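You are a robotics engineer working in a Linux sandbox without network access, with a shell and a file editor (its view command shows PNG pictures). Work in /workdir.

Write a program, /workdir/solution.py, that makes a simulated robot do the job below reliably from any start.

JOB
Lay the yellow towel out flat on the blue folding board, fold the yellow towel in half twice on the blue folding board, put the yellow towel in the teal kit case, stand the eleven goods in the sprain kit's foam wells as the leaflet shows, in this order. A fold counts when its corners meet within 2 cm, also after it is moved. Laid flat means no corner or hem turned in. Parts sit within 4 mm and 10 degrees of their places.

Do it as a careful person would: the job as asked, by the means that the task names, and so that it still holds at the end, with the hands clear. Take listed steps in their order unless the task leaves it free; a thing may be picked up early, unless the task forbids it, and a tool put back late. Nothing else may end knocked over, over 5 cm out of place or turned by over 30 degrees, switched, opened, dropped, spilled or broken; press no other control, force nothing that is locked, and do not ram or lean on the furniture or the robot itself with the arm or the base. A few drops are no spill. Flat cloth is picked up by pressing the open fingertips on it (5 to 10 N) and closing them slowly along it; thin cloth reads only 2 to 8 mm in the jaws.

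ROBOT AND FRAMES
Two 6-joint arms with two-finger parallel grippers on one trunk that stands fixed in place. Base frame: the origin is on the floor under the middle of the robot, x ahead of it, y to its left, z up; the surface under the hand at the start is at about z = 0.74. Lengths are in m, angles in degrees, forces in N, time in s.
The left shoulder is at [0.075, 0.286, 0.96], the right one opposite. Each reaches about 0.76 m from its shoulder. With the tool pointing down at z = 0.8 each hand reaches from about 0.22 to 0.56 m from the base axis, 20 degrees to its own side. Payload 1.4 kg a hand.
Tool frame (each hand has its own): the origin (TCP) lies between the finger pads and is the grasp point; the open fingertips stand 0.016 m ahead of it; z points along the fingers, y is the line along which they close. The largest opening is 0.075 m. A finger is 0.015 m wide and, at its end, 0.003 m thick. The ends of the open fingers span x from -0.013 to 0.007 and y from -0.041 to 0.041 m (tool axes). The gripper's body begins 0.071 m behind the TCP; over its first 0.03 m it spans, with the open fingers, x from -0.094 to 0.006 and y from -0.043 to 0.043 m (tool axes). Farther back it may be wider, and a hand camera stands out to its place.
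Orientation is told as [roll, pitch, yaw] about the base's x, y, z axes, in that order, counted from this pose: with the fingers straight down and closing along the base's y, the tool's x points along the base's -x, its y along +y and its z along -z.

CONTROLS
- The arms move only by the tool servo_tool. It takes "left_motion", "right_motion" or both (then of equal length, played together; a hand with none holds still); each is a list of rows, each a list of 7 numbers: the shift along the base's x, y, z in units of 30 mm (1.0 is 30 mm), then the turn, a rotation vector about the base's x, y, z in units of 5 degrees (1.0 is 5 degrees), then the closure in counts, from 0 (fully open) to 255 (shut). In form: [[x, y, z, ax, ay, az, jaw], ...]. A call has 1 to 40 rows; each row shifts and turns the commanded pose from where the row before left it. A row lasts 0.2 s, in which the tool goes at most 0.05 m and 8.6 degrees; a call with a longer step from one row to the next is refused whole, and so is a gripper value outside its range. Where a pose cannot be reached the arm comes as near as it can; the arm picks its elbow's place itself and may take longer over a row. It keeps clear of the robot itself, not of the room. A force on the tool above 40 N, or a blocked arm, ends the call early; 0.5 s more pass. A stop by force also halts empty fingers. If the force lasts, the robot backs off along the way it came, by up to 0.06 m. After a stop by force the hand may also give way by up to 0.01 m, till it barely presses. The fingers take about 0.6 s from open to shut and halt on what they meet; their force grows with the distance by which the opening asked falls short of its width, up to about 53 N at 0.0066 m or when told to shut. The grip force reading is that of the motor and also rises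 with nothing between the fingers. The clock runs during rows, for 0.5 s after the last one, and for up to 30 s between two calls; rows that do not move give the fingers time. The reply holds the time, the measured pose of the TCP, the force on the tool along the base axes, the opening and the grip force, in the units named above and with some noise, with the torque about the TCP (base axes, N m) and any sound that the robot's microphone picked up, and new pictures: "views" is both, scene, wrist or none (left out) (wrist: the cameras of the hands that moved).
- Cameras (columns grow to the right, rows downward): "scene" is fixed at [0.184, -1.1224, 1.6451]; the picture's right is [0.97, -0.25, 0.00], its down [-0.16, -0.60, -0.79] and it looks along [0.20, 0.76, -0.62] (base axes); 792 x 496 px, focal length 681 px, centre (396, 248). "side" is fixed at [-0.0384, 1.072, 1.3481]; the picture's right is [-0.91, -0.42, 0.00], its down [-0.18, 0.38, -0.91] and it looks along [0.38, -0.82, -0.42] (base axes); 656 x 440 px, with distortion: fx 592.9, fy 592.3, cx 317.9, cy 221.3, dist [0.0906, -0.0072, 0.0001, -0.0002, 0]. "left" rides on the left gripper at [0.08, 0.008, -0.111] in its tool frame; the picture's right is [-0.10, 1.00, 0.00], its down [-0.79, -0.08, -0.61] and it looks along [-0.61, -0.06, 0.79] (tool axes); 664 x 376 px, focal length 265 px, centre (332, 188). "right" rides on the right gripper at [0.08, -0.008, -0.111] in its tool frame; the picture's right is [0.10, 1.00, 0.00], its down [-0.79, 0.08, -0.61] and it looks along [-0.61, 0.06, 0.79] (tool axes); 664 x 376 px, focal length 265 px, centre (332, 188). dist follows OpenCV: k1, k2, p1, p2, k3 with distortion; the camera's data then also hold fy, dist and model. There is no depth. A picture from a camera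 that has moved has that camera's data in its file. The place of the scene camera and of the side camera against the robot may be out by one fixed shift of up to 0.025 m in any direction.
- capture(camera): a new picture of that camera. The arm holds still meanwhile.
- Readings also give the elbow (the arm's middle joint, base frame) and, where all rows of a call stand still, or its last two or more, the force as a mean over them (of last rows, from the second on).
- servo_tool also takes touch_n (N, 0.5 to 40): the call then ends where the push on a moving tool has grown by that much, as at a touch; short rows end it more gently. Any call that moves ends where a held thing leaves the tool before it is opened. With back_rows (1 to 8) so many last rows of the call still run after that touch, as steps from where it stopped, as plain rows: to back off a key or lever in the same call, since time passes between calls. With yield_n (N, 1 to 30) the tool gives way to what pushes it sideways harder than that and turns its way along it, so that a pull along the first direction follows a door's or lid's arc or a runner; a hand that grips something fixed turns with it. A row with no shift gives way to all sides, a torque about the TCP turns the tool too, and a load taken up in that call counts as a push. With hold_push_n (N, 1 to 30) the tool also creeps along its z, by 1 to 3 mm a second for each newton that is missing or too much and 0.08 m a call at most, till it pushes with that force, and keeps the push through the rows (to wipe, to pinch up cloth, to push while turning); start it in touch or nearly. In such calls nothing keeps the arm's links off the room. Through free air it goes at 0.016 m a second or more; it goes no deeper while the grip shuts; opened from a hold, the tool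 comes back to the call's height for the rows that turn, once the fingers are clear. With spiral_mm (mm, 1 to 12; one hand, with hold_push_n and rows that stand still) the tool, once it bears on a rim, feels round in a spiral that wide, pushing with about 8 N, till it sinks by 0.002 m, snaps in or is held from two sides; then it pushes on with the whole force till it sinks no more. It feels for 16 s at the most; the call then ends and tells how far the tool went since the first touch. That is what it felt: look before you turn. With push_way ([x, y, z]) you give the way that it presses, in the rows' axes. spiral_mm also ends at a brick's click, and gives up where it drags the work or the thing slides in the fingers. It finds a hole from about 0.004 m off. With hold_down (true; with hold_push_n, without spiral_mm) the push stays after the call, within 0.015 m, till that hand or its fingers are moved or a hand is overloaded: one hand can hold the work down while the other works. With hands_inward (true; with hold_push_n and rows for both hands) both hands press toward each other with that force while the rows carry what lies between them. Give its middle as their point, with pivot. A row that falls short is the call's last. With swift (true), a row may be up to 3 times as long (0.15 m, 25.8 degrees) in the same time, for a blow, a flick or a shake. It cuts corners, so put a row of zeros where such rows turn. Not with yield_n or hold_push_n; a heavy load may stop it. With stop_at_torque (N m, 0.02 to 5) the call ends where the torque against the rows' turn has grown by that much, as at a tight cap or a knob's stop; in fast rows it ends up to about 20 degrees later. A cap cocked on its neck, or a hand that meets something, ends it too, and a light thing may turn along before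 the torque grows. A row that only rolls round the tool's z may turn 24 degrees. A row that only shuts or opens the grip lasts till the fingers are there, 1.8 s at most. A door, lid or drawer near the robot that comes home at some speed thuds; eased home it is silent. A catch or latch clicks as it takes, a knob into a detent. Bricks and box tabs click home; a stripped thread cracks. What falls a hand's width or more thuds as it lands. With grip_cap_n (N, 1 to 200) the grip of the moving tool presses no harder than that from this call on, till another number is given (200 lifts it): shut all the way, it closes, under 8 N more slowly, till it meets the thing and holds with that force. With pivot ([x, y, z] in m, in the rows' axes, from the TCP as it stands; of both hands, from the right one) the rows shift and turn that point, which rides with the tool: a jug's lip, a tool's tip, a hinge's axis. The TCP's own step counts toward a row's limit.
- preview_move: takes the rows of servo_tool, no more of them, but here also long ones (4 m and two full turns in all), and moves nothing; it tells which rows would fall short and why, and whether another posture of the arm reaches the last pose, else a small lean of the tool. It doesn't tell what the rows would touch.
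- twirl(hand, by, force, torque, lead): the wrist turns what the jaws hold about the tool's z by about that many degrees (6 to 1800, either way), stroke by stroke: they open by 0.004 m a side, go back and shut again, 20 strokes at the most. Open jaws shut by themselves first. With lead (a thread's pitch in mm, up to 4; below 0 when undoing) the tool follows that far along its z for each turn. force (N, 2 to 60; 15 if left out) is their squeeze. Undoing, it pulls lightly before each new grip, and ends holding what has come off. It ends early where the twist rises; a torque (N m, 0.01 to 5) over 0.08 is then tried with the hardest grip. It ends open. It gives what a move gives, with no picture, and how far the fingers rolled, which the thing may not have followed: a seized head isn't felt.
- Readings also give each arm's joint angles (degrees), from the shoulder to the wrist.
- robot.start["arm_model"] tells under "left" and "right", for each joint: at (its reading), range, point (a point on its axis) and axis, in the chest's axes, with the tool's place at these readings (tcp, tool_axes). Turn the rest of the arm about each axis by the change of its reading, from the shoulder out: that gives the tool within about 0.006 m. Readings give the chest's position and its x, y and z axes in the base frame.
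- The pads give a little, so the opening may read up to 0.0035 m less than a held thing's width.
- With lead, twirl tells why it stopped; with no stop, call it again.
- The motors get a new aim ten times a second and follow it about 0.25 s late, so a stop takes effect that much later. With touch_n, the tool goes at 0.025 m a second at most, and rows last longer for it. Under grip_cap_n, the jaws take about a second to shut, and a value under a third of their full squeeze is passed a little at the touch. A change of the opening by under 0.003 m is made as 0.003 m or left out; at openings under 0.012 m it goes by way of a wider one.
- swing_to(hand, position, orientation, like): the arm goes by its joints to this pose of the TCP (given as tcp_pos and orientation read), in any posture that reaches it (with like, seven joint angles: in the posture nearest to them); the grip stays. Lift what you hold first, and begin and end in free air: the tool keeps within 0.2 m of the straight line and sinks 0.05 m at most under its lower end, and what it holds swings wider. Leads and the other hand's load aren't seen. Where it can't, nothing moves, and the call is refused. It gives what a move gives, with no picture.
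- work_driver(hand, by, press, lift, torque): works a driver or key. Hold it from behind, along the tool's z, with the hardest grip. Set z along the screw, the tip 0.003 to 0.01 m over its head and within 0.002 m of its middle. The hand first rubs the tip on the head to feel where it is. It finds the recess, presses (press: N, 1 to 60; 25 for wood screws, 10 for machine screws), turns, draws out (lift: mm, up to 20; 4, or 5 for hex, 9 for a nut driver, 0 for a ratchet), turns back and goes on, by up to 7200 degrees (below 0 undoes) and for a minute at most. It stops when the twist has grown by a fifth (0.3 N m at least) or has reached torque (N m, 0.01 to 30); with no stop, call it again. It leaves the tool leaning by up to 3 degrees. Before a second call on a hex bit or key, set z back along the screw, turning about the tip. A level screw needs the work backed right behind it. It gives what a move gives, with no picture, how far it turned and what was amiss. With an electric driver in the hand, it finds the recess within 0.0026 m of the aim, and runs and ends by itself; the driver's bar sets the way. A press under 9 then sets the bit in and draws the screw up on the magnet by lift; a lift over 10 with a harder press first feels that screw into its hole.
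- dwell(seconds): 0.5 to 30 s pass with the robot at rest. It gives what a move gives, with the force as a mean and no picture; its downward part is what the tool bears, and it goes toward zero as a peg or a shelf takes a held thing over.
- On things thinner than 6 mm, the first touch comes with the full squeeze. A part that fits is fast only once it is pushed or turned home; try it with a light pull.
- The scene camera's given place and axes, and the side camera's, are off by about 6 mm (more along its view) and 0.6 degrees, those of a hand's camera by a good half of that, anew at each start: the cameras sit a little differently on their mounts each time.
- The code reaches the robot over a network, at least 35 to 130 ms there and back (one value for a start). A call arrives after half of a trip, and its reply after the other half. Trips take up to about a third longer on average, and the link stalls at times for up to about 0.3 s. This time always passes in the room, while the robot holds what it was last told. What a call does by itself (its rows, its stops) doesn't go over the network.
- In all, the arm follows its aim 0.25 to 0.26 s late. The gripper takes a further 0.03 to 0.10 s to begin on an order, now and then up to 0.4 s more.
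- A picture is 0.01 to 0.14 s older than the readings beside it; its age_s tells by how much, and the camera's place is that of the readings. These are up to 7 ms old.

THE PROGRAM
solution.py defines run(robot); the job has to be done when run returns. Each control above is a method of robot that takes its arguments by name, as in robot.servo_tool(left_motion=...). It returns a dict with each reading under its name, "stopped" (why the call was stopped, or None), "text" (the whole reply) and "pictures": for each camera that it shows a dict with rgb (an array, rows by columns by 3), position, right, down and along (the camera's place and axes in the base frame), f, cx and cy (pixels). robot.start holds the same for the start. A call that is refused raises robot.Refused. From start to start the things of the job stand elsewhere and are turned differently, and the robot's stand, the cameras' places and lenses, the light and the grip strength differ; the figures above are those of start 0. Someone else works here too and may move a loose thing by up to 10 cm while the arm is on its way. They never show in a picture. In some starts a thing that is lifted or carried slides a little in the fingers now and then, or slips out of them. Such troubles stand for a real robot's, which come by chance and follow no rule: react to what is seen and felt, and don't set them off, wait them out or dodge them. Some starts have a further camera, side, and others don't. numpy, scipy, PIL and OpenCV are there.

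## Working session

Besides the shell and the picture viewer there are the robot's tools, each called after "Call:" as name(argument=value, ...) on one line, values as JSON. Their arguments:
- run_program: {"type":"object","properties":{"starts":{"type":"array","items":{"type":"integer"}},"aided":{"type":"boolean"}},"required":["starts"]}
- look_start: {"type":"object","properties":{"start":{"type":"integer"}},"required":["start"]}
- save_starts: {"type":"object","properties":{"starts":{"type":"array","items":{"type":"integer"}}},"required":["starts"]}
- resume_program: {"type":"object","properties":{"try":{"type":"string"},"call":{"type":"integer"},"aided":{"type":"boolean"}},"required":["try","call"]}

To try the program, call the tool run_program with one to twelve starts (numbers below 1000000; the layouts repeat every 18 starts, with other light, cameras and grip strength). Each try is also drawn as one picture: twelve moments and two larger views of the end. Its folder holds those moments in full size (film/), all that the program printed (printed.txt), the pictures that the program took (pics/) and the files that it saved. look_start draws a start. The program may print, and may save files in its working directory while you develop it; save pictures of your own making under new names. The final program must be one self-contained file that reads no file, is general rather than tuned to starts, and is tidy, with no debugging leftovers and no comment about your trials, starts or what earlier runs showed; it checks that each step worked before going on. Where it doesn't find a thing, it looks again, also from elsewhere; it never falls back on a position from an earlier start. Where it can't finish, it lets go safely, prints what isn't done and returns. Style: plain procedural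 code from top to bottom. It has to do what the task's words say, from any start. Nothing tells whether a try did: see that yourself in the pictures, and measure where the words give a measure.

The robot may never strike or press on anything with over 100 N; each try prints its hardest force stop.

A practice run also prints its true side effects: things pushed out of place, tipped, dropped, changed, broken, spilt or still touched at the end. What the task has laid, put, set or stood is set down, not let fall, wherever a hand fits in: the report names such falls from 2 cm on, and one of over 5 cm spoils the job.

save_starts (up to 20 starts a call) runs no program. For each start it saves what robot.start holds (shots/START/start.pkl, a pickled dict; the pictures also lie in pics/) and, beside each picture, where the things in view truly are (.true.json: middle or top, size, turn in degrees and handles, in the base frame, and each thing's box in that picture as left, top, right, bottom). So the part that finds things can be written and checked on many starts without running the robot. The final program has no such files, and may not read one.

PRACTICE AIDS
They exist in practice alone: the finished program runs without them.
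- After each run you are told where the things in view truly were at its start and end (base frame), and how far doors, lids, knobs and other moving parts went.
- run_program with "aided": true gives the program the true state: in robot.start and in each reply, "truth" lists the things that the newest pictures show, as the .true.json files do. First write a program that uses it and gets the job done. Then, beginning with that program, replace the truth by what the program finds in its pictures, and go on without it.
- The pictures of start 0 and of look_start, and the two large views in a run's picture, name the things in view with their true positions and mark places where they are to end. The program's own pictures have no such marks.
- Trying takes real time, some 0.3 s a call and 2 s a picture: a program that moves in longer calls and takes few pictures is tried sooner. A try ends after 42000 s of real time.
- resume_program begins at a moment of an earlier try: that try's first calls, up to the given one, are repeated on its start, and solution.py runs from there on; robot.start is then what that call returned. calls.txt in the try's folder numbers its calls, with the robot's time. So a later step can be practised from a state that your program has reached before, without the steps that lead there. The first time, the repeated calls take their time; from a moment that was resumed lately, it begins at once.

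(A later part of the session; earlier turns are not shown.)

```bash
cd /workdir; cat src/f_goods_sight.py src/h_run.py
```

```text
# -------------------------------------------------------------------------------------- seeing the goods
# A good has a kind, a foot (the middle of its underside) and axes, of which z runs from its foot to its top.
# Its pose is found by moving a coloured model of it until that covers the most pixels of the same colours.

# Each kind's profile from the middle of its foot to that of its top: share of its width, height, colour so far.
PROFILES = {
    "bandage": [(0.89, 0, "beige"), (0.99, 0.003, "beige"), (0.98, 0.0153, "beige"), (0.98, 0.0342, "navy"),
                (0.98, 0.048, "beige"), (0.88, 0.05, "beige"), (0, 0.05, "beige")],
    "jar": [(0.93, 0, "green"), (0.99, 0.002, "green"), (0.97, 0.0395, "green"), (0, 0.041, "green")],
    "can": [(1.01, 0.0035, "white"), (1.01, 0.0638, "blue"), (0.9, 0.087, "white"), (0, 0.09, "white")],
    "roll": [(0.65, 0, "brown"), (1, 0, "white"), (1, 0.024, "grey"), (0.65, 0.025, "white"), (0, 0.025, "brown")],
    "box": [(0.98, 0, "red"), (0.97, 0.0548, "red"), (0, 0.055, "red")],
    "vial": [(0.9, 0, "pink"), (1.02, 0.012, "pink"), (1, 0.034, "pink"), (0.85, 0.0415, "pink"),
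             (0.64, 0.051, "white"), (0, 0.052, "white")],
}
TOWEL_TOP = 0.775
MAIN_COLOUR = {"bandage": "beige", "jar": "green", "can": "blue", "roll": "brown", "box": "red", "vial": "pink"}

# Each colour's ranges of warmth, coolness and light, the mix of red, green and blue that measures it, and its weight.
COLOURS = {
    "beige": ((0.08, 0.26), (-0.22, -0.06), (0.12, 1.1), (1, 0, -1), 1),
    "navy": ((-0.7, 0.05), (0.22, 0.9), (0.0, 0.4), (-1, 0, 1), 0.7),
    "green": ((-2, -0.07), (-1.2, -0.03), (0.08, 1.1), (-0.5, 1, -0.5), 1),
    "blue": ((-2, -0.3), (0.38, 1.5), (0.08, 0.8), (0, -1, 1), 1),
    "brown": ((0.1, 0.6), (-0.9, -0.18), (0.0, 0.6), (1, 0, -0.9), 1),
    "red": ((0.45, 2), (-0.6, 0.06), (0.05, 0.9), (1, -1, 0), 1),
    "pink": ((0.2, 0.85), (0.08, 0.5), (0.1, 1.1), (1, -1, 0), 1),
    "white": ((-0.08, 0.04), (0.03, 0.11), (0.25, 2), None, 0.3),
    "grey": ((-0.15, 0.06), (-0.05, 0.115), (0.15, 0.76), None, 0.3),
}


def half_size(kind):
    radius, height = GOODS[kind]
    return np.r_[BOX_HALF if kind == "box" else (radius, radius), height / 2]


def girth(kind, angles):
    """Points round a good's cross-section."""
    around = direction(angles)
    return around / (np.abs(around).max(-1, keepdims=True) if kind == "box" else 1) * half_size(kind)[:2]


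def outline_points(kind):
    """Points round a good's foot and top, in its axes."""
    return np.vstack([at_height(girth(kind, np.arange(16) * np.pi / 8), z) for z in (0.0, GOODS[kind][1])])


def middle_of(good):
    return good.foot + good.axes[:, 2] * GOODS[good.kind][1] / 2


@cache
def surface(kind, step):
    """For each part of a good its colour, points all over it, and the outward area that each point stands for."""
    parts, start = [], np.zeros(2)
    for *end, colour in PROFILES[kind]:
        size = half_size(kind)[:2].mean()
        count = int(np.pi * (start[0] + end[0]) * size * norm((end - start) * [size, 1]) / step ** 2) + 8
        along, angles = (np.arange(count)[:, None] + 0.5) / count, np.arange(count) * 2.39996
        points, beside, ahead = (at_height(spot[:, :1] * girth(kind, angles + turn), spot[:, 1])
                                 for shift, turn in ((0, 0), (0, 1e-4), (1e-4, 0))
                                 for spot in [start + (along + shift) * (end - start)])
        areas = np.cross(beside - points, ahead - points) * 2e8 * np.pi / count
        parts.append((colour, points, areas * COLOURS[colour][4]))
        start = np.array(end)
    return parts


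def pixels_in(view, colour):
    ranges = zip((view.warm, view.cool, view.light), COLOURS[colour])
    return np.all([(values > low) & (values < high) for values, (low, high) in ranges], 0)


def hulls_of(mask):
    filled = mask.astype(np.uint8)
    for outline in cv2.findContours(filled, cv2.RETR_EXTERNAL, cv2.CHAIN_APPROX_SIMPLE)[0]:
        cv2.fillConvexPoly(filled, cv2.convexHull(outline), 1)
    return filled > 0


def likeness(view, colour):
    """From 1 where a picture shows a colour to -1 where it does not, passing 0 halfway across each edge."""
    if colour not in view.likeness:
        own, mix = pixels_in(view, colour), COLOURS[colour][3]
        if colour == "brown":
            own = hulls_of(own | grow(own, 8) & (view.light < 0.2) & (view.cool < -0.01) & (view.warm > -0.02))
        if colour == "white":
            own |= view.smooth[..., 1:].min(2) > FULL - 8
        like = 2.0 * own - 1
        if mix:
            amount = view.shade @ np.float32(mix)
            peak = cv2.dilate(amount * own, np.ones((7, 7)))
            like = np.where(own & grow(own, -2), 1, np.clip(4 * amount / np.maximum(peak, 1e-6) - 2, -1, 1))
            like[(peak <= 0) | (amount > 1.3 * peak)] = -1
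        like, haze = (cv2.GaussianBlur(like.astype(np.float32), (0, 0), blur) for blur in (0.8, 3))
        view.likeness[colour] = np.dstack([like, np.ones_like(like), like - haze])
    return view.likeness[colour]


def covered_by(view, goods, margin):
    return grow(np.any([np.zeros(view.hidden.shape)] + [silhouette(view, good) for good in goods], 0), margin)


def evidence(view, good):
    """What a picture tells about each of a good's colours, leaving out what other goods hide or mimic."""
    others = [other for other in S.goods if other is not good]
    before = [other for other in others if norm(middle_of(other) - view.pose[0]) < norm(middle_of(good) - view.pose[0])]
    alike = covered_by(view, [other for other in others if other.kind == good.kind], 2) & ~covered_by(view, [good], -2)
    free = ~covered_by(view, before, 2) & ~alike & (view.hidden == 0)
    free[[0, -1]] = free[:, [0, -1]] = False
    return {colour: likeness(view, colour) * free[..., None] for *_, colour in PROFILES[good.kind]}


def coverage(good, feet, axes, view, maps, step):
    """For many poses: the pixels that agree less those that don't, those seen, the edges that agree, all pixels."""
    totals = np.zeros((len(feet), 4))
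    sunk = FOAM_Z if outside_box(to_frame(S.x[CASE], good.foot), CASE_HALF) < 0 else 0
    cameras, alongs = ((view.pose[0] - feet)[:, None] @ axes)[:, 0], view.pose[1][:, 2] @ axes
    for colour, points, areas in surface(good.kind, step):
        facing = np.maximum(cameras @ areas.T - (points * areas).sum(1), 0)
        points, facing = points[facing.any(0)], facing[:, facing.any(0)]
        spots = feet[:, None] + points @ axes.transpose(0, 2, 1)
        depths = np.maximum(alongs @ points.T - (cameras * alongs).sum(1, keepdims=True), 0.03)
        pixels = facing * view.f ** 2 / depths ** 3 * np.clip((spots[..., 2] - sunk) / 0.002 + 0.5, 0, 1)
        totals += np.c_[(pixels[:, None] @ sample(maps[colour], project(view, spots)))[:, 0], pixels.sum(1)]
    return totals


def agreement(good, view):
    """What share of a good is in a picture's sight, and how well that matches the picture."""
    totals = coverage(good, good.foot[None], good.axes[None], view, evidence(view, good), 0.004)[0]
    return totals[1] / (totals[3] + 1e-6), totals[0] / (totals[1] + 0.05 * totals[3] + 1e-6)


def fit_good(good, views, shifts, turns=(), pivot=None):
    """Where pictures show a good, given some likely shifts and turns about a pivot, and how well it matches there."""
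    freedoms = np.array([np.r_[shift, 0, 0, 0] for shift in shifts] + [np.r_[0, 0, 0, turn] for turn in turns])
    maps, pivot = [evidence(view, good) for view in views], middle_of(good) if pivot is None else pivot
    mean, root, chance = np.zeros(len(freedoms)), np.eye(len(freedoms)), np.random.default_rng(0)
    step = 0.0012 * 1.5 ** int(np.log(max(min(norm(good.foot - view.pose[0]) for view in views) / 0.15, 1)) / 0.4)

    def judge(amounts, step):
        moves = amounts @ freedoms
        turn = Rotation.from_rotvec(moves[:, 3:]).as_matrix()
        feet, axes = pivot + moves[:, :3] + turn @ (good.foot - pivot), turn @ good.axes
        return feet, axes, np.array([coverage(good, feet, axes, *each, step) for each in zip(views, maps)])

    for rounds in range(12):
        steps = chance.normal(size=(8 * len(mean) + 8, len(mean))) @ root
        trials = mean + np.vstack([steps, -steps])
        totals = judge(trials, step * (2 if rounds < 6 else 1))[2]
        scores = totals @ ([1, 0, 0.5, 0] if rounds < 3 else [0.1, 0, 2, 0])
        scores = (scores / (0.2 * np.sqrt(totals[..., 3].mean(1, keepdims=True)) + 1)).sum(0)
        best = trials[np.argsort(2.5 * np.log1p(trials ** 2 / 4).sum(1) - scores)[:len(trials) // 5]]
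        root = np.linalg.cholesky(0.25 * root.T @ root + 0.75 * (best - mean).T @ (best - mean) / len(best)).T
        mean = best.mean(0)
    feet, axes, totals = judge(mean[None], step)
    shares = totals[:, 0] / (totals[:, 0, 3:] + 1e-6)
    return SimpleNamespace(kind=good.kind, foot=feet[0], axes=axes[0], shown=shares[:, 1].max(),
                           explained=totals[:, 0, 0].sum(), match=shares[:, 0].sum() / (shares[:, 1].sum() + 0.05))


def ground_under(points):
    """The height of the table, the board, the case or the towel in it."""
    local = to_frame(S.x[CASE], points)
    outside = outside_box(local, CASE_HALF)
    ground = np.where(outside_box(to_frame(S.x[BOARD], points), BOARD_HALF) < 0.003, BOARD_Z, TABLE_Z)
    ground = np.where(outside < 0.003, np.where(outside > -0.007, RIM_Z, FOAM_Z), ground)
    return np.where(outside_box(local - BAY_MIDDLE, BAY_HALF) < -0.015, TOWEL_TOP, ground)


def resting(kind, xy, heading, lying):
    """A good that stands at a spot (0), or lies there on its broad (1) or narrow (2) side, its top toward a heading."""
    axes, half = rot_z(heading) @ rot_y((lying > 0) * np.pi / 2) @ rot_z((lying == 1) * np.pi / 2), half_size(kind)
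    middle = at_height(xy, ground_under(xy) + half[2 - lying])
    return SimpleNamespace(kind=kind, foot=middle - half[2] * axes[:, 2], axes=axes)


def posture_of(good):
    lying = 2 - np.abs(good.axes[2]).argmax()
    return lying if good.kind == "box" else min(lying, 1)


def stands(good):
    return good.axes[2, 2] > np.cos(8 * DEG)


def fit_resting(good, view, spread, turn):
    """Where a picture shows a good that keeps its posture on level ground."""
    turns = [turn * UP] * (good.kind == "box" or not stands(good))
    seen = fit_good(good, [view], np.diag([spread, spread, 0.0007]), turns)
    seen.foot[2], seen.distance = good.foot[2], norm(middle_of(seen) - view.pose[0])
    return seen


def stands_out(good, view):
    """Whether a good shows against the table, the board or the case, unlike a picture or a thing in the room."""
    body = silhouette(view, good)
    around = grow(body, 7) & ~grow(body, 3) & ~covered_by(view, S.goods, 2) & (view.hidden == 0)
    table = (np.abs(view.warm) < 0.05) & (np.abs(view.cool) < 0.05) & (view.light > 0.45)
    wanted = 0.65 if good.kind == "roll" else 0.35
    return (pixels_in(view, MAIN_COLOUR[good.kind])[around].sum() < 0.3 * around.sum()
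            and (ground_under(middle_of(good)) > TABLE_Z or (table | view.teal)[around].sum() > wanted * around.sum()))


def best_posture(kind, view, uv, postures):
    """The good that best explains a picture round a pixel, of those that rest in one of these ways."""
    seen = []
    for lying in postures:
        level = half_size(kind)[2 - lying] * (2 if kind == "roll" and not lying else 1)
        xy = on_level(view, uv, ground_under(on_level(view, uv, TABLE_Z + level)) + level)[:2]
        headings = np.arange(3 if kind == "box" else 6 if lying else 1) * np.pi / 3
        seen += [fit_resting(resting(kind, xy, heading, lying), view, 0.007, 0.5) for heading in headings]
    return max(seen, key=lambda good: good.match)


def doubt_posture(good, seen, view):
    """Where a good matches a picture poorly, the other way of resting that matches it clearly better, if any."""
    if seen.match < (0.86 if good.kind == "box" else 0.68):
        goods, now = S.goods, posture_of(good)
        forget(good)
        other = best_posture(good.kind, view, project(view, middle_of(seen)),
                             [lying for lying in range(3 if good.kind == "box" else 2) if lying != now])
        S.goods = goods
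        better = other.match > max(seen.match + 0.09, 0.45) and other.explained > 0.85 * seen.explained
        return other if better and other.shown > 0.6 else None


def good_in_patch(view, kind, uv, may_lie):
    """The standing or lying good that best explains a patch of its main colour, if there is one."""
    radius, height = GOODS[kind]
    spot = on_level(view, uv.mean(0), TABLE_Z + height / 2)
    area = len(uv) * (norm(spot - view.pose[0]) / view.f) ** 2 / (2 * radius * (0.008 if kind == "roll" else height))
    if norm(spot - view.pose[0]) > 0.65 or not 0.05 < area < 8 or outside_box(spot[:2] - [0.48, -0.05], [0.4, 0.65]) > 0:
        return None
    seen = best_posture(kind, view, uv.mean(0), [0])
    seen = may_lie and doubt_posture(seen, seen, view) or seen
    return seen if seen.match > 0.35 and seen.shown > 0.6 and stands_out(seen, view) else None


def forget(good):
    S.goods = [other for other in S.goods if other is not good]


def see_goods(view, fallen=()):
    """Bring the loose goods up to date with a picture: move those it shows, drop those it lacks, add new ones."""
    for good in sorted(S.goods, key=lambda good: norm(good.foot - view.pose[0])):
        distance = norm(middle_of(good) - view.pose[0])
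        if good.well is None and distance < max(1.5 * good.distance, 0.3) and agreement(good, view)[0] > 0.4:
            seen = fit_resting(good, view, 0.005 + 0.01 * distance, 0.15)
            other = doubt_posture(good, seen, view) if norm((good.foot - tip_of("right"))[:2]) < 0.04 else None
            if other or seen.match < 0.3 and seen.shown > 0.5:
                forget(good)
                S.goods += [SimpleNamespace(well=None, shifted=False, **vars(other))] if other else []
            elif seen.match > 0.3 and distance < max(good.distance, 0.2):
                vars(good).update(vars(seen))
    for kind, colour in MAIN_COLOUR.items():
        own = pixels_in(view, colour) & ~view.yellow & (view.hidden == 0) & ~covered_by(view, S.goods, 5)
        patches, count = ndimage.label(grow(grow(grow(own, -1), 5 if kind == "bandage" else 3), -1))
        for label in np.flatnonzero(np.bincount(patches.ravel())[1:] > 12) + 1:
            seen = good_in_patch(view, kind, pixels_of(patches == label), kind in fallen)
            if seen and all(norm(middle_of(good) - middle_of(seen)) > 0.018 + 0.02 * seen.distance for good in S.goods):
                S.goods.append(SimpleNamespace(well=None, shifted=False, **vars(seen)))


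# ----------------------------------------------------------------------------------------------- the job

def clear_hands():
    """Set down whatever is still held, and take both hands out of the way."""
    if S.held:
        with suppress(Missed):
            set_down()
    else:
        give_up_grips()
    if S.goods:
        cross_over(rest_pose("right"), OPEN)
    for hand in HANDS:
        park(hand)


def run(robot):
    set_up(robot)
    undone = ["folding the towel and putting it in the case", "standing the goods in their wells"]
    try:
        begin_calibration(robot.start["pictures"])
        for step in (pack_towel, stand_goods):
            step()
            undone.pop(0)
    except (Stuck, robot.Refused) as trouble:
        print(f"Not done: {' and '.join(undone)} ({trouble}).")
    clear_hands()
```

```bash
cd /workdir; cat src/g_goods.py
```

```text
# --------------------------------------------------------------------------------------- planning a grip
# A hold is the right tool's pose in a good's axes. A place is a foot and axes that a good is to have.

PAD = np.array([0.001, 0.0, 0.010])
GRIP_DEPTH = {"bandage": 0.016, "jar": 0.013, "can": 0.022, "roll": 0.005, "box": 0.017, "vial": 0.015}
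HEADINGS, TILTS = np.arange(0, 360, 7.5) * DEG, np.arange(-60, 101, 2.5) * DEG
FINGER_GAP = 0.006


def distance_to(good, points):
    half = half_size(good.kind)
    local = (points - good.foot) @ good.axes - half * UP
    if good.kind == "box":
        return outside_box(local, half)
    return outside_box(stack(norm(local[..., :2]), local[..., 2]), half[1:])


def finger_points(width):
    """Points all over the two fingers, in the tool's axes."""
    rings = FINGER.reshape(4, 4, 3)
    rings = np.vstack([np.linspace(a, b, count, endpoint=False) for a, b, count in zip(rings, rings[1:], (4, 3, 2))]
                      + [rings[3:]])
    backs = np.linspace(rings[:, 1], rings[:, 3], 5).reshape(-1, 3)
    points = np.vstack([rings[:, 0], backs]) + [0, width / 2, 0]
    return np.vstack([points, points * [1, -1, 1]])


def body_points():
    """Points on the underside of the right hand's body and round its camera, in the tool's axes."""
    palm = stack(*combinations(np.linspace(-0.094, 0.006, 6), np.linspace(-0.045, 0.045, 6), [-0.06]))
    back = stack(*combinations([-0.094, 0.006], np.linspace(-0.045, 0.045, 4), [-0.08, -0.1, -0.13, -0.16]))
    camera = S.mount["right"][0] + stack(*combinations(*[(-0.012, 0.012)] * 3))
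    return np.vstack([palm, back, camera, S.mount["right"][0] - np.outer([0.03, 0.05], [1, 0, 0])])


def goods_gap(points, but):
    """The least distance from each set of points to all the goods but one."""
    near = [good for good in S.goods if good is not but and norm(points[..., :2] - good.foot[:2]).min() < 0.12]
    return np.min([np.full(points.shape[:-2], 0.05)] + [distance_to(good, points).min(-1) for good in near], 0)


def ground_gap(points):
    return (points[..., 2] - ground_under(points)).min(-1)


def leaflet_line():
    """The leaflet stands beyond this x and leans away from the robot."""
    return S.x[BOARD][0] + BOARD_HALF[0] + 0.02


def crowding(gap, wanted):
    return np.where(gap > 0, 3 * np.maximum(1 - gap / wanted, 0) ** 2, np.inf)


def holds_on(kind, depth, short):
    """The holds on a good, some way below its top and short of its middle, for each tilt and each heading."""
    headings = np.arange(4) * np.pi / 2 if kind == "box" else HEADINGS
    axes = attitude(headings, TILTS[:, None])
    return (GOODS[kind][1] - depth) * UP - axes @ PAD - short * at_height(axes[..., 2], 0.0), axes


def width_of(kind, hold):
    """How wide a good is between the fingers."""
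    return 2 * np.where((kind == "box") & (np.abs(hold[1][..., 0, 1]) > 0.7), BOX_HALF[0], GOODS[kind][0])


def pose_at(place, hold):
    return place.foot + turned(place.axes, hold[0]), place.axes @ hold[1]


def hold_costs(good, place, holds, gap):
    """What it costs to have holds on a good at places, with the fingers `gap` from its sides."""
    tcp, axes = pose_at(place, holds)
    axes = np.broadcast_to(axes, tcp.shape + (3,))
    q, above = (joints_for("right", (tcp + rise * UP, axes)) for rise in (0, 0.08))
    cost = np.maximum(2 * strain_of("right", q), strain_of("right", above))
    cost += crowding(np.minimum(body_gap("right", q), body_gap("right", above)), 0.016) * 0.7
    widths = np.broadcast_to(width_of(good.kind, holds), cost.shape)
    farthest = max(leaflet_line(), place.foot[..., 0].max() + 0.03)
    for width in np.unique(widths):
        for part, air in ((finger_points(width + 2 * gap), 0.0), (body_points(), 0.007)):
            pick = np.isfinite(cost) & (widths == width)
            if pick.any():
                points = placed(part, (tcp[pick], axes[pick]))
                ahead = (farthest + 0.35 * (points[..., 2] - TABLE_Z) - points[..., 0]).min(-1)
                cost[pick] += crowding(goods_gap(points, good) - air, 0.009) + crowding(ahead, 0.006) / 3
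                cost[pick] += crowding(ground_gap(points) - air + 0.005, air + 0.006) / 2
    sight = np.linspace(S.mount["right"][0], PAD + 0.02 * UP, 12)[2:-2]
    return cost + 0.7 * (goods_gap(placed(sight, (tcp, axes)), good) < 0.006)


def well_place(index):
    foot = at_height(from_frame(S.x[CASE], WELLS[index][1]), FLOOR_Z)
    return SimpleNamespace(foot=foot, axes=rot_z(S.x[CASE][2]))


def entry(index, ways):
    """The places by which a good enters its well: leaning toward a way, low edge first, on to the wall, upright."""
    kind, well = WELLS[index][0], well_place(index)
    lean, bias = (16 if kind == "vial" else 12) * DEG, 0.004 if kind == "box" else 0.003
    dip = lean * norm(half_size(kind)[:2]) / np.sqrt(2) * (1.35 if kind == "box" else 1)
    way = rot_z(ways + S.x[CASE][2])
    stops = [(-bias, dip + 0.009, 1), (-bias, dip + 0.0025, 1), (-bias, -0.001, 1), (0.002, -0.0025, 1),
             (0.003, -0.008, 0.35), (0.001, FLOOR_Z - FOAM_Z, 0)]
    return [SimpleNamespace(foot=at_height(well.foot, FOAM_Z + z) + along * way[..., 0],
                            axes=way @ rot_y(share * lean) @ rot_z(-ways)) for along, z, share in stops]


def entry_costs(good, index, holds):
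    """The ways in which a good may lean into a well, and what each costs with each of some holds."""
    ways = (np.arange(4) + 0.5) * np.pi / 2 if good.kind == "box" else np.arange(8) * np.pi / 4
    place = entry(index, ways[:, None])[3]
    skin = placed(np.vstack([points for _, points, _ in surface(good.kind, 0.004)]), (place.foot, place.axes))
    sideways = direction(ways) @ holds[1][:, :2, 1].T
    costs = hold_costs(good, place, holds, 0) + crowding(goods_gap(skin, good), 0.004) + 0.5 * (1 - sideways ** 2)
    return ways, costs


def free_spots(good):
    """The roomiest spots on the table at three distances that suit the right hand, and what each costs."""
    spots = at_height(level_grid((0.42, -0.35), (0.12, 0.18), 0.03).reshape(3, -1, 2), TABLE_Z)
    room = np.minimum(goods_gap(spots[..., None, :] + 0.01 * UP, good),
                      outside_box(to_frame(S.x[CASE], spots), CASE_HALF) - 0.02)
    costs = crowding(room - GOODS[good.kind][0], 0.025) + 30 * norm(spots[..., :2] - [0.38, -0.36]) ** 2
    return spots[range(3), costs.argmin(1)], costs.min(1)


def plan_move(good, index=None):
    """The cheapest way to move a good to a well or else to a free spot: its cost and the holds at both ends."""
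    spots = [(resting(good.kind, spot[:2], 0, 0), cost) for spot, cost in zip(*free_spots(good))]
    if posture_of(good):
        spots += [(resting(good.kind, spots[0][0].foot[:2], side * 110 * DEG, posture_of(good)), 3) for side in (1, -1)]
    best = SimpleNamespace(cost=np.inf)
    for depth, short, extra in ((1, 0, 0), (0.45, 0, 1.5), (0.3, 0.009 if good.kind == "box" else 0.004, 4)):
        if best.cost < extra:
            break
        holds = holds_on(good.kind, max(depth * GRIP_DEPTH[good.kind], 0.002), short)
        taking = hold_costs(good, good, holds, FINGER_GAP) + extra + 1 - good.match
        for tcp, axes in S.missed:
            alike = np.trace(axes.T @ good.axes @ holds[1], axis1=-2, axis2=-1) > 1 + 2 * np.cos(20 * DEG)
            taking += 0.8 * alike * (norm(pose_at(good, holds)[0] - tcp) < 0.03)
        taking += ((TILTS[:, None] - 12 * DEG) / (50 * DEG if index is None else 25 * DEG)) ** 2
        taking += 20 * (good.axes @ holds[1])[..., 2, 1] ** 2
        turns = np.arange(taking.shape[1])
        turns = np.abs(wrap(turns - turns[:, None], len(turns)))
        changes = np.where((good.kind == "box") & (turns % 2 == 1) & (index is not None), np.inf, 0.003 * turns)
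        for place, cost in spots if index is None else [(well_place(index), 0)]:
            pairs = taking[:, :, None] + hold_costs(good, place, holds, 0.0025)[:, None] + changes + cost
            costs = pairs.min(1)
            pick = np.unravel_index(np.argsort(costs, None)[:80], costs.shape)
            costs = costs[pick]
            if index is not None:
                costs += entry_costs(good, index, (holds[0][pick], holds[1][pick]))[1].min(0)
            if costs.min() < best.cost:
                tilt, last = np.array(pick)[:, costs.argmin()]
                first = pairs[tilt, :, last].argmin()
                take, leave = ((holds[0][tilt, i], holds[1][tilt, i]) for i in (first, first if index is None else last))
                best = SimpleNamespace(cost=costs.min(), good=good, index=index, take=take, leave=leave)
    return best


def plan_for(index):
    """The next move toward filling a well: straight there, or by way of a free spot where the grip is awkward."""
    loose = [good for good in S.goods if good.well is None]
    fitting = [good for good in loose if good.kind == WELLS[index][0]]
    best = min((plan_move(good, index) for good in fitting), key=lambda plan: plan.cost)
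    neighbours = [good for good in loose if any(0 < norm(good.foot - other.foot) < 0.09 for other in fitting)]
    for goods, limit in ((fitting, 2.9), (neighbours, 99)):
        if best.cost > limit:
            plans = [plan_move(good) for good in goods if not good.shifted]
            best = min([best] + plans, key=lambda plan: plan.cost + 1.5 * (plan is not best))
    if not np.isfinite(best.cost):
        see_goods(look_from_above(at_height(patch(fitting[0].foot, 0.04), TABLE_Z + 0.03), S.looked_from, 0.88))
        if len(S.looked_from) > 4:
            raise Stuck(f"there is no way to take the {WELLS[index][0]}")
        raise Missed("a good seems out of reach")
    return best


# ------------------------------------------------------------------------------------- handling the goods

def cross_over(pose, width):
    """Take the right hand to a pose: up, over all that stands in the way and clear of the leaflet, and down."""
    now, held = tool_pose("right"), S.held
    points = [finger_points(max(width, opening("right"))), body_points()]
    points = np.vstack(points + ([(outline_points(held.kind) - held.hold[0]) @ held.hold[1]] if held else []))
    turning = norm(vector_of(pose[1] @ now[1].T)) > 30 * DEG or norm(pose[0] - now[0]) > 0.05
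    for height in np.arange(0, 0.25, 0.012) + min(now[0][2], pose[0][2]):
        ends = [(np.array([np.clip(0.21, x, x + 0.02), y, max(z, height)]), axes) for (x, y, z), axes in (now, pose)]
        inner = [(np.r_[np.clip(place[0], 0.23, leaflet_line() - 0.11), place[1:]], axes) for place, axes in ends]
        route = [ends[0], *(inner if turning else []), ends[1]]
        across = np.vstack([np.linspace(joints_for("right", a), joints_for("right", b),
                                        3 * int(np.ceil(way_between("right", a, b) / 0.035)) + 1)[1:]
                            for a, b in zip(route, route[1:])] + [joints_for("right", ends[1])] * 3)
        swept = placed(points, real_pose("right", S.x[PART["right"]], across, S.play["right"], S.slack["right"]))
        if min(goods_gap(swept, held).min(), ground_gap(swept).min()) > 0.014:
            break
    rise = paths_through({"right": [ends[0]]}, 0.025)["right"]
    sink = [joints_for("right", blend(ends[1], pose, share))
            for share in shares_of(way_between("right", ends[1], pose), 0.025, True)]
    path = rise + list(across[2:-3:3]) + sink
    done = pursue({"right": path}, {"right": np.where(np.arange(len(path)) < len(rise), S.jaw["right"], width)})
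    check_hold()
    return done


def check_hold():
    """Keep the held good's pose up to date with the hand, and notice when it has slipped out."""
    good = S.held
    if good:
        tcp, axes = tool_pose("right")
        good.axes = axes @ good.hold[1].T
        good.foot = tcp - good.axes @ good.hold[0]
        if opening("right") < 0.5 * width_of(good.kind, good.hold):
            S.held, S.search = None, tcp[:2]
            forget(good)
            raise Missed("a good has slipped out")


def look_at_goods():
    """A picture by the right hand, with the seated goods following the case and the held one the hand."""
    check_hold()
    view = look("right")
    check_hold()
    for good in S.goods:
        if good.well is not None:
            vars(good).update(vars(well_place(good.well)))
    return view


def look_from_above(points, tried, lowest=0.92, face=UP):
    pose = viewpoint("right", points, lowest, tried, face)
    tried.append(pose[0])
    cross_over(pose, OPEN)
    return look_at_goods()


def missing_kinds():
    known = [good.kind for good in S.goods]
    return [kind for kind in GOODS if known.count(kind) < [each for each, _ in WELLS].count(kind)]


def find_goods():
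    """Look over the table from one place after another, beginning where one went missing, till all are known."""
    spots, tried, rounds = [], [], 0
    while missing_kinds():
        if not len(spots):
            if rounds == 3:
                raise Stuck("not to be found: " + ", ".join(missing_kinds()))
            spots = level_grid((0.48, -0.3 + 0.1 * rounds), (0.3, 0.26 + 0.16 * rounds), 0.04).reshape(-1, 2)
            spots, rounds = at_height(spots, TABLE_Z + 0.03), rounds + 1
        middle = spots[norm(spots[:, :2] - S.search).argmin()]
        view = look_from_above(spots[norm(spots - middle) < 0.17], tried)
        see_goods(view, missing_kinds() if S.handled or rounds > 1 else ())
        seen = in_sight(view, project(view, spots)) & (norm(spots - view.pose[0]) < 0.45)
        spots = spots[~seen & (norm(spots - middle) > 0.05)]


def headroom(good):
    """How far the hand has to rise from its hold for the fingertips to clear a good."""
    return placed(outline_points(good.kind), (good.foot, good.axes))[:, 2].max() + 0.014


def take(plan):
    """Grip a good after a close look at it."""
    good, width = plan.good, float(width_of(plan.good.kind, plan.take))
    S.handled, S.search = True, good.foot[:2]
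    for _ in range(2):
        pose = pose_at(good, plan.take)
        rise = headroom(good) - (pose[0] + pose[1] @ FINGERTIPS)[2]
        cross_over(shifted(pose, rise * UP), width + 2 * FINGER_GAP)
        see_goods(look_at_goods())
        if not any(each is good for each in S.goods):
            raise Missed("a good is not where it was")
        if norm(pose_at(good, plan.take)[0] + rise * UP - tool_pose("right")[0]) < 0.012:
            break
    if not np.isfinite(hold_costs(good, good, (plan.take[0][None], plan.take[1][None]), FINGER_GAP - 0.002)).all():
        raise Missed("there is no room for the fingers")
    pose = pose_at(good, plan.take)
    pursue(paths_through({"right": [shifted(pose, (rise - 0.006) * UP)]}, 0.01))
    settle({"right": shifted(pose, (rise - 0.006) * UP)}, 0.003)
    if glide({"right": [pose]}, 0.01) and norm(tool_pose("right")[0] - pose[0]) < 0.008:
        work_jaws({"right": [0, 0]}, grip_cap_n=14 if good.kind == "box" else 18, free=False)
    if not -0.0055 < opening("right") - width < 0.004:
        work_jaws({"right": [width + 2 * FINGER_GAP] * 3}, free=False)
        pursue(paths_through({"right": [shifted(tool_pose("right"), rise * UP)]}, 0.012))
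        S.missed.append(pose)
        forget(good)
        raise Missed("the fingers did not close on the good")
    off, across = good.axes.T @ (tool_pose("right")[0] - pose[0]), plan.take[1][:, 1]
    off = plan.leave[1] @ plan.take[1].T @ (off - across * (off @ across))
    good.hold, good.doubt, S.held = (plan.leave[0] + off, plan.leave[1]), 2.5 if stands(good) else 6, good
    check_hold()


def look_in_hand():
    """See how the held good really sits between the fingers."""
    view, good = look_at_goods(), S.held
    tcp, axes = tool_pose("right")
    across, up = axes[:, 1], good.axes[:, 2]
    for doubt, turn in np.array([(good.doubt, 0.14), (11, 0.3)]) * {"roll": 0.6, "box": (1, 0.2)}.get(good.kind, 1):
        shifts = [0.0015 * doubt * up, 0.0011 * doubt * np.cross(across, up), 0.002 * across]
        seen = fit_good(good, [view], shifts, [turn * across], tcp + axes @ PAD)
        if seen.match > 0.42 and seen.shown > 0.25:
            good.hold, good.doubt = (seen.axes.T @ (tcp - seen.foot), seen.axes.T @ axes), 1
            break
    check_hold()
    return view


def release():
    """Press the held good home, open the fingers as far as there is room, and lift them off."""
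    good, width = S.held, float(width_of(S.held.kind, S.held.hold))
    bear_down(["right"], 2)
    check_hold()
    gap = np.clip(goods_gap(placed(finger_points(width), tool_pose("right")), good) - 0.003, 0.0028, FINGER_GAP)
    work_jaws({"right": [width + 2 * gap] * 3}, free=False)
    S.held = None
    pursue(paths_through({"right": [shifted(tool_pose("right"), (headroom(good) - tip_of("right")[2]) * UP)]}, 0.01))


def set_down():
    """Stand the held good on a free spot, or lay it there with its top toward the robot if the hold allows no more."""
    good = S.held
    spots, costs = free_spots(good)
    turns = rot_z(HEADINGS) @ np.array([np.eye(3), good.axes])[:, None, None]
    feet = spots[:, None] - (outline_points(good.kind) @ turns[..., 2, :, None]).min(-2) * UP
    costs = costs[:, None] + hold_costs(good, SimpleNamespace(foot=feet, axes=turns), good.hold, FINGER_GAP)
    costs = np.minimum(costs, 99) + 20 * (1 - turns[..., 2, 2]) + 4 * turns[..., 0, 2]
    askew, spot, heading = np.unravel_index(costs.argmin(), costs.shape)
    place = SimpleNamespace(foot=feet[askew, spot, heading], axes=turns[askew, 0, heading])
    cross_over(shifted(pose_at(place, good.hold), 0.016 * UP), 0)
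    look_in_hand()
    glide({"right": [shifted(pose_at(place, good.hold), -0.002 * UP)]}, 0.005, free=False)
    release()
    lying, S.search = posture_of(good), middle_of(good)[:2]
    place = resting(good.kind, S.search, heading_of(good.axes[:, 2 if lying else 0]), lying)
    vars(good).update(vars(place), shifted=not lying)
    see_goods(look_at_goods())


def shows_case(view):
    """Whether a picture has the case, or the goods in it, where they are thought to be."""
    looks = [agreement(good, view) for good in S.goods if good.well is not None]
    return view.case_seen or any(shown > 0.3 and match > 0.35 for shown, match in looks)


def has_entered(good, index):
    """Whether the whole foot of the held good is down in a well."""
    rim = placed(outline_points(good.kind), (good.foot, good.axes))[:16]
    return rim[:, 2].max() < FOAM_Z - 0.004 and norm((good.foot - well_place(index).foot)[:2]) < 0.006


def slide_in(index, way):
    """Dip the held good's low edge into a well, push it to the wall and stand it up; tells whether it is in."""
    good = S.held
    stops = [pose_at(place, good.hold) for place in entry(index, way)]
    glide({"right": stops[1:2]}, 0.006)
    settle({"right": stops[1]}, 0.002)
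    shove = give_under("right", at_height(1.8 * direction(way + S.x[CASE][2]), -0.7))
    glide({"right": stops[2:3] + [shifted(stop, shove) for stop in stops[3:]]}, 0.005, free=False)
    check_hold()
    sunk = good.foot[2] < FOAM_Z - 0.005
    look_in_hand()
    return sunk and has_entered(good, index)


def seat(index):
    """Lower the held good into a well, trying other ways of leaning it; the box has one try for each grip."""
    good = S.held
    for _ in range(6):
        ways, costs = entry_costs(good, index, (good.hold[0][None], good.hold[1][None]))
        costs = costs[:, 0] + [0.7 * S.failed.count((index, way)) for way in ways]
        if not np.isfinite(costs).any():
            break
        way = ways[costs.argmin()]
        cross_over(pose_at(entry(index, way)[0], good.hold), 0)
        if not shows_case(look_in_hand()):
            cross_over((at_height(tool_pose("right")[0], 0.94), tool_pose("right")[1]), 0)
            find_case("right")
            continue
        if norm(pose_at(entry(index, way)[0], good.hold)[0] - tool_pose("right")[0]) > 0.015:
            continue
        if slide_in(index, way):
            home = shifted(tool_pose("right"), min(FLOOR_Z - good.foot[2], 0) * UP)
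            glide({"right": [home if stands(good) else pose_at(well_place(index), good.hold)]}, 0.005, free=False)
            release()
            vars(good).update(vars(well_place(index)), well=index)
            return S.filled.add(index)
        S.failed.append((index, way))
        pursue(paths_through({"right": [shifted(tool_pose("right"), 0.016 * UP)]}, 0.006), free=False)
        if good.kind == "box":
            break
    raise Missed("a good does not go into its well")


def fit_in_well(good, views):
    return fit_good(good, views, np.eye(3) * 0.002, np.eye(3)[:2] * 0.1, good.foot + 0.01 * UP)


def fit_astray(good, views):
    """The pose near its well that best explains pictures of a good; the box may have tipped toward either end."""
    goods, fits = S.goods, []
    forget(good)
    for tip in (0, 50, -50, 80, -80) if good.kind == "box" else (0,):
        axes = good.axes @ rot_y(tip * DEG)
        foot = middle_of(good) + 0.004 * UP - axes[:, 2] * GOODS[good.kind][1] / 2
        start = SimpleNamespace(kind=good.kind, foot=foot, axes=axes)
        fits.append(fit_good(start, views, np.eye(3) * 0.006, np.eye(3)[:2] * [[0.2], [0.3]]))
    S.goods = goods
    return max(fits, key=lambda seen: seen.explained)


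def sits_well(good, views):
    """Whether pictures show a good upright and down in its well; of the box, the last has to show a broad face."""
    seen = fit_in_well(good, views)
    off, sight = 2 * (middle_of(seen) - middle_of(good)) + good.foot - seen.foot, unit(good.foot - views[-1].pose[0])
    if good.kind == "box" and (abs(sight @ good.axes[:, 1]) < 0.25
                               or fit_astray(good, views[-1:]).explained > 1.07 * fit_in_well(good, views[-1:]).explained):
        return False
    leeway = 1.3 if len(views) > 1 else 1
    return (seen.shown > 0.3 and seen.match > 0.36 / leeway and abs(seen.foot[2] - FLOOR_Z) < 0.0042 * leeway
            and seen.axes[2, 2] > np.cos((12 if good.kind == "roll" else 8) * DEG * leeway)
            and norm(off - sight * (off @ sight)) < 0.0048 * leeway)


def check_seated(good, view):
    """Make sure that a good sits in its well, looking from elsewhere if in doubt; if not, it counts as loose again."""
    views, tried, face = [view], [], good.axes[:, 1 if good.kind == "box" else 2]
    for _ in range(3):
        if sits_well(good, views):
            return
        tried += list(tool_pose("right")[0] + np.vstack([np.eye(3), -np.eye(3)]) * 0.04)
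        views.append(look_from_above(at_height(patch(good.foot, 0.06), FOAM_Z + 0.02), tried, 0.88, face))
    if not sits_well(good, views[1:]):
        seen = fit_astray(good, views)
        S.filled.remove(good.well)
        vars(good).update(vars(seen), well=None, shifted=False, distance=0.0)
        if seen.match < 0.4:
            S.search = good.foot[:2]
            forget(good)


def stand_goods():
    """Fill the wells in the leaflet's order, and look at them all once more at the end."""
    S.search, S.handled, S.missed, S.failed, S.looked_from = np.array([0.4, -0.3]), False, [], [], []
    park("left")
    find_case("right")
    for _ in range(4 * len(WELLS)):
        try:
            if S.held:
                set_down()
            find_goods()
            if len(S.filled) < len(WELLS):
                plan = plan_for(min(set(range(len(WELLS))) - S.filled))
                take(plan)
                if plan.index is not None:
                    seat(plan.index)
                    check_seated(plan.good, look_at_goods())
            else:
                view = look_from_above(at_height(from_frame(S.x[CASE], patch((0.1, 0), (0.06, 0.11))), FOAM_Z), [])
                for good in [good for good in S.goods if good.well is not None]:
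                    check_seated(good, view)
                if len(S.filled) == len(WELLS):
                    return
        except Missed:
            continue
    raise Stuck("the goods do not come to stand in their wells")
```

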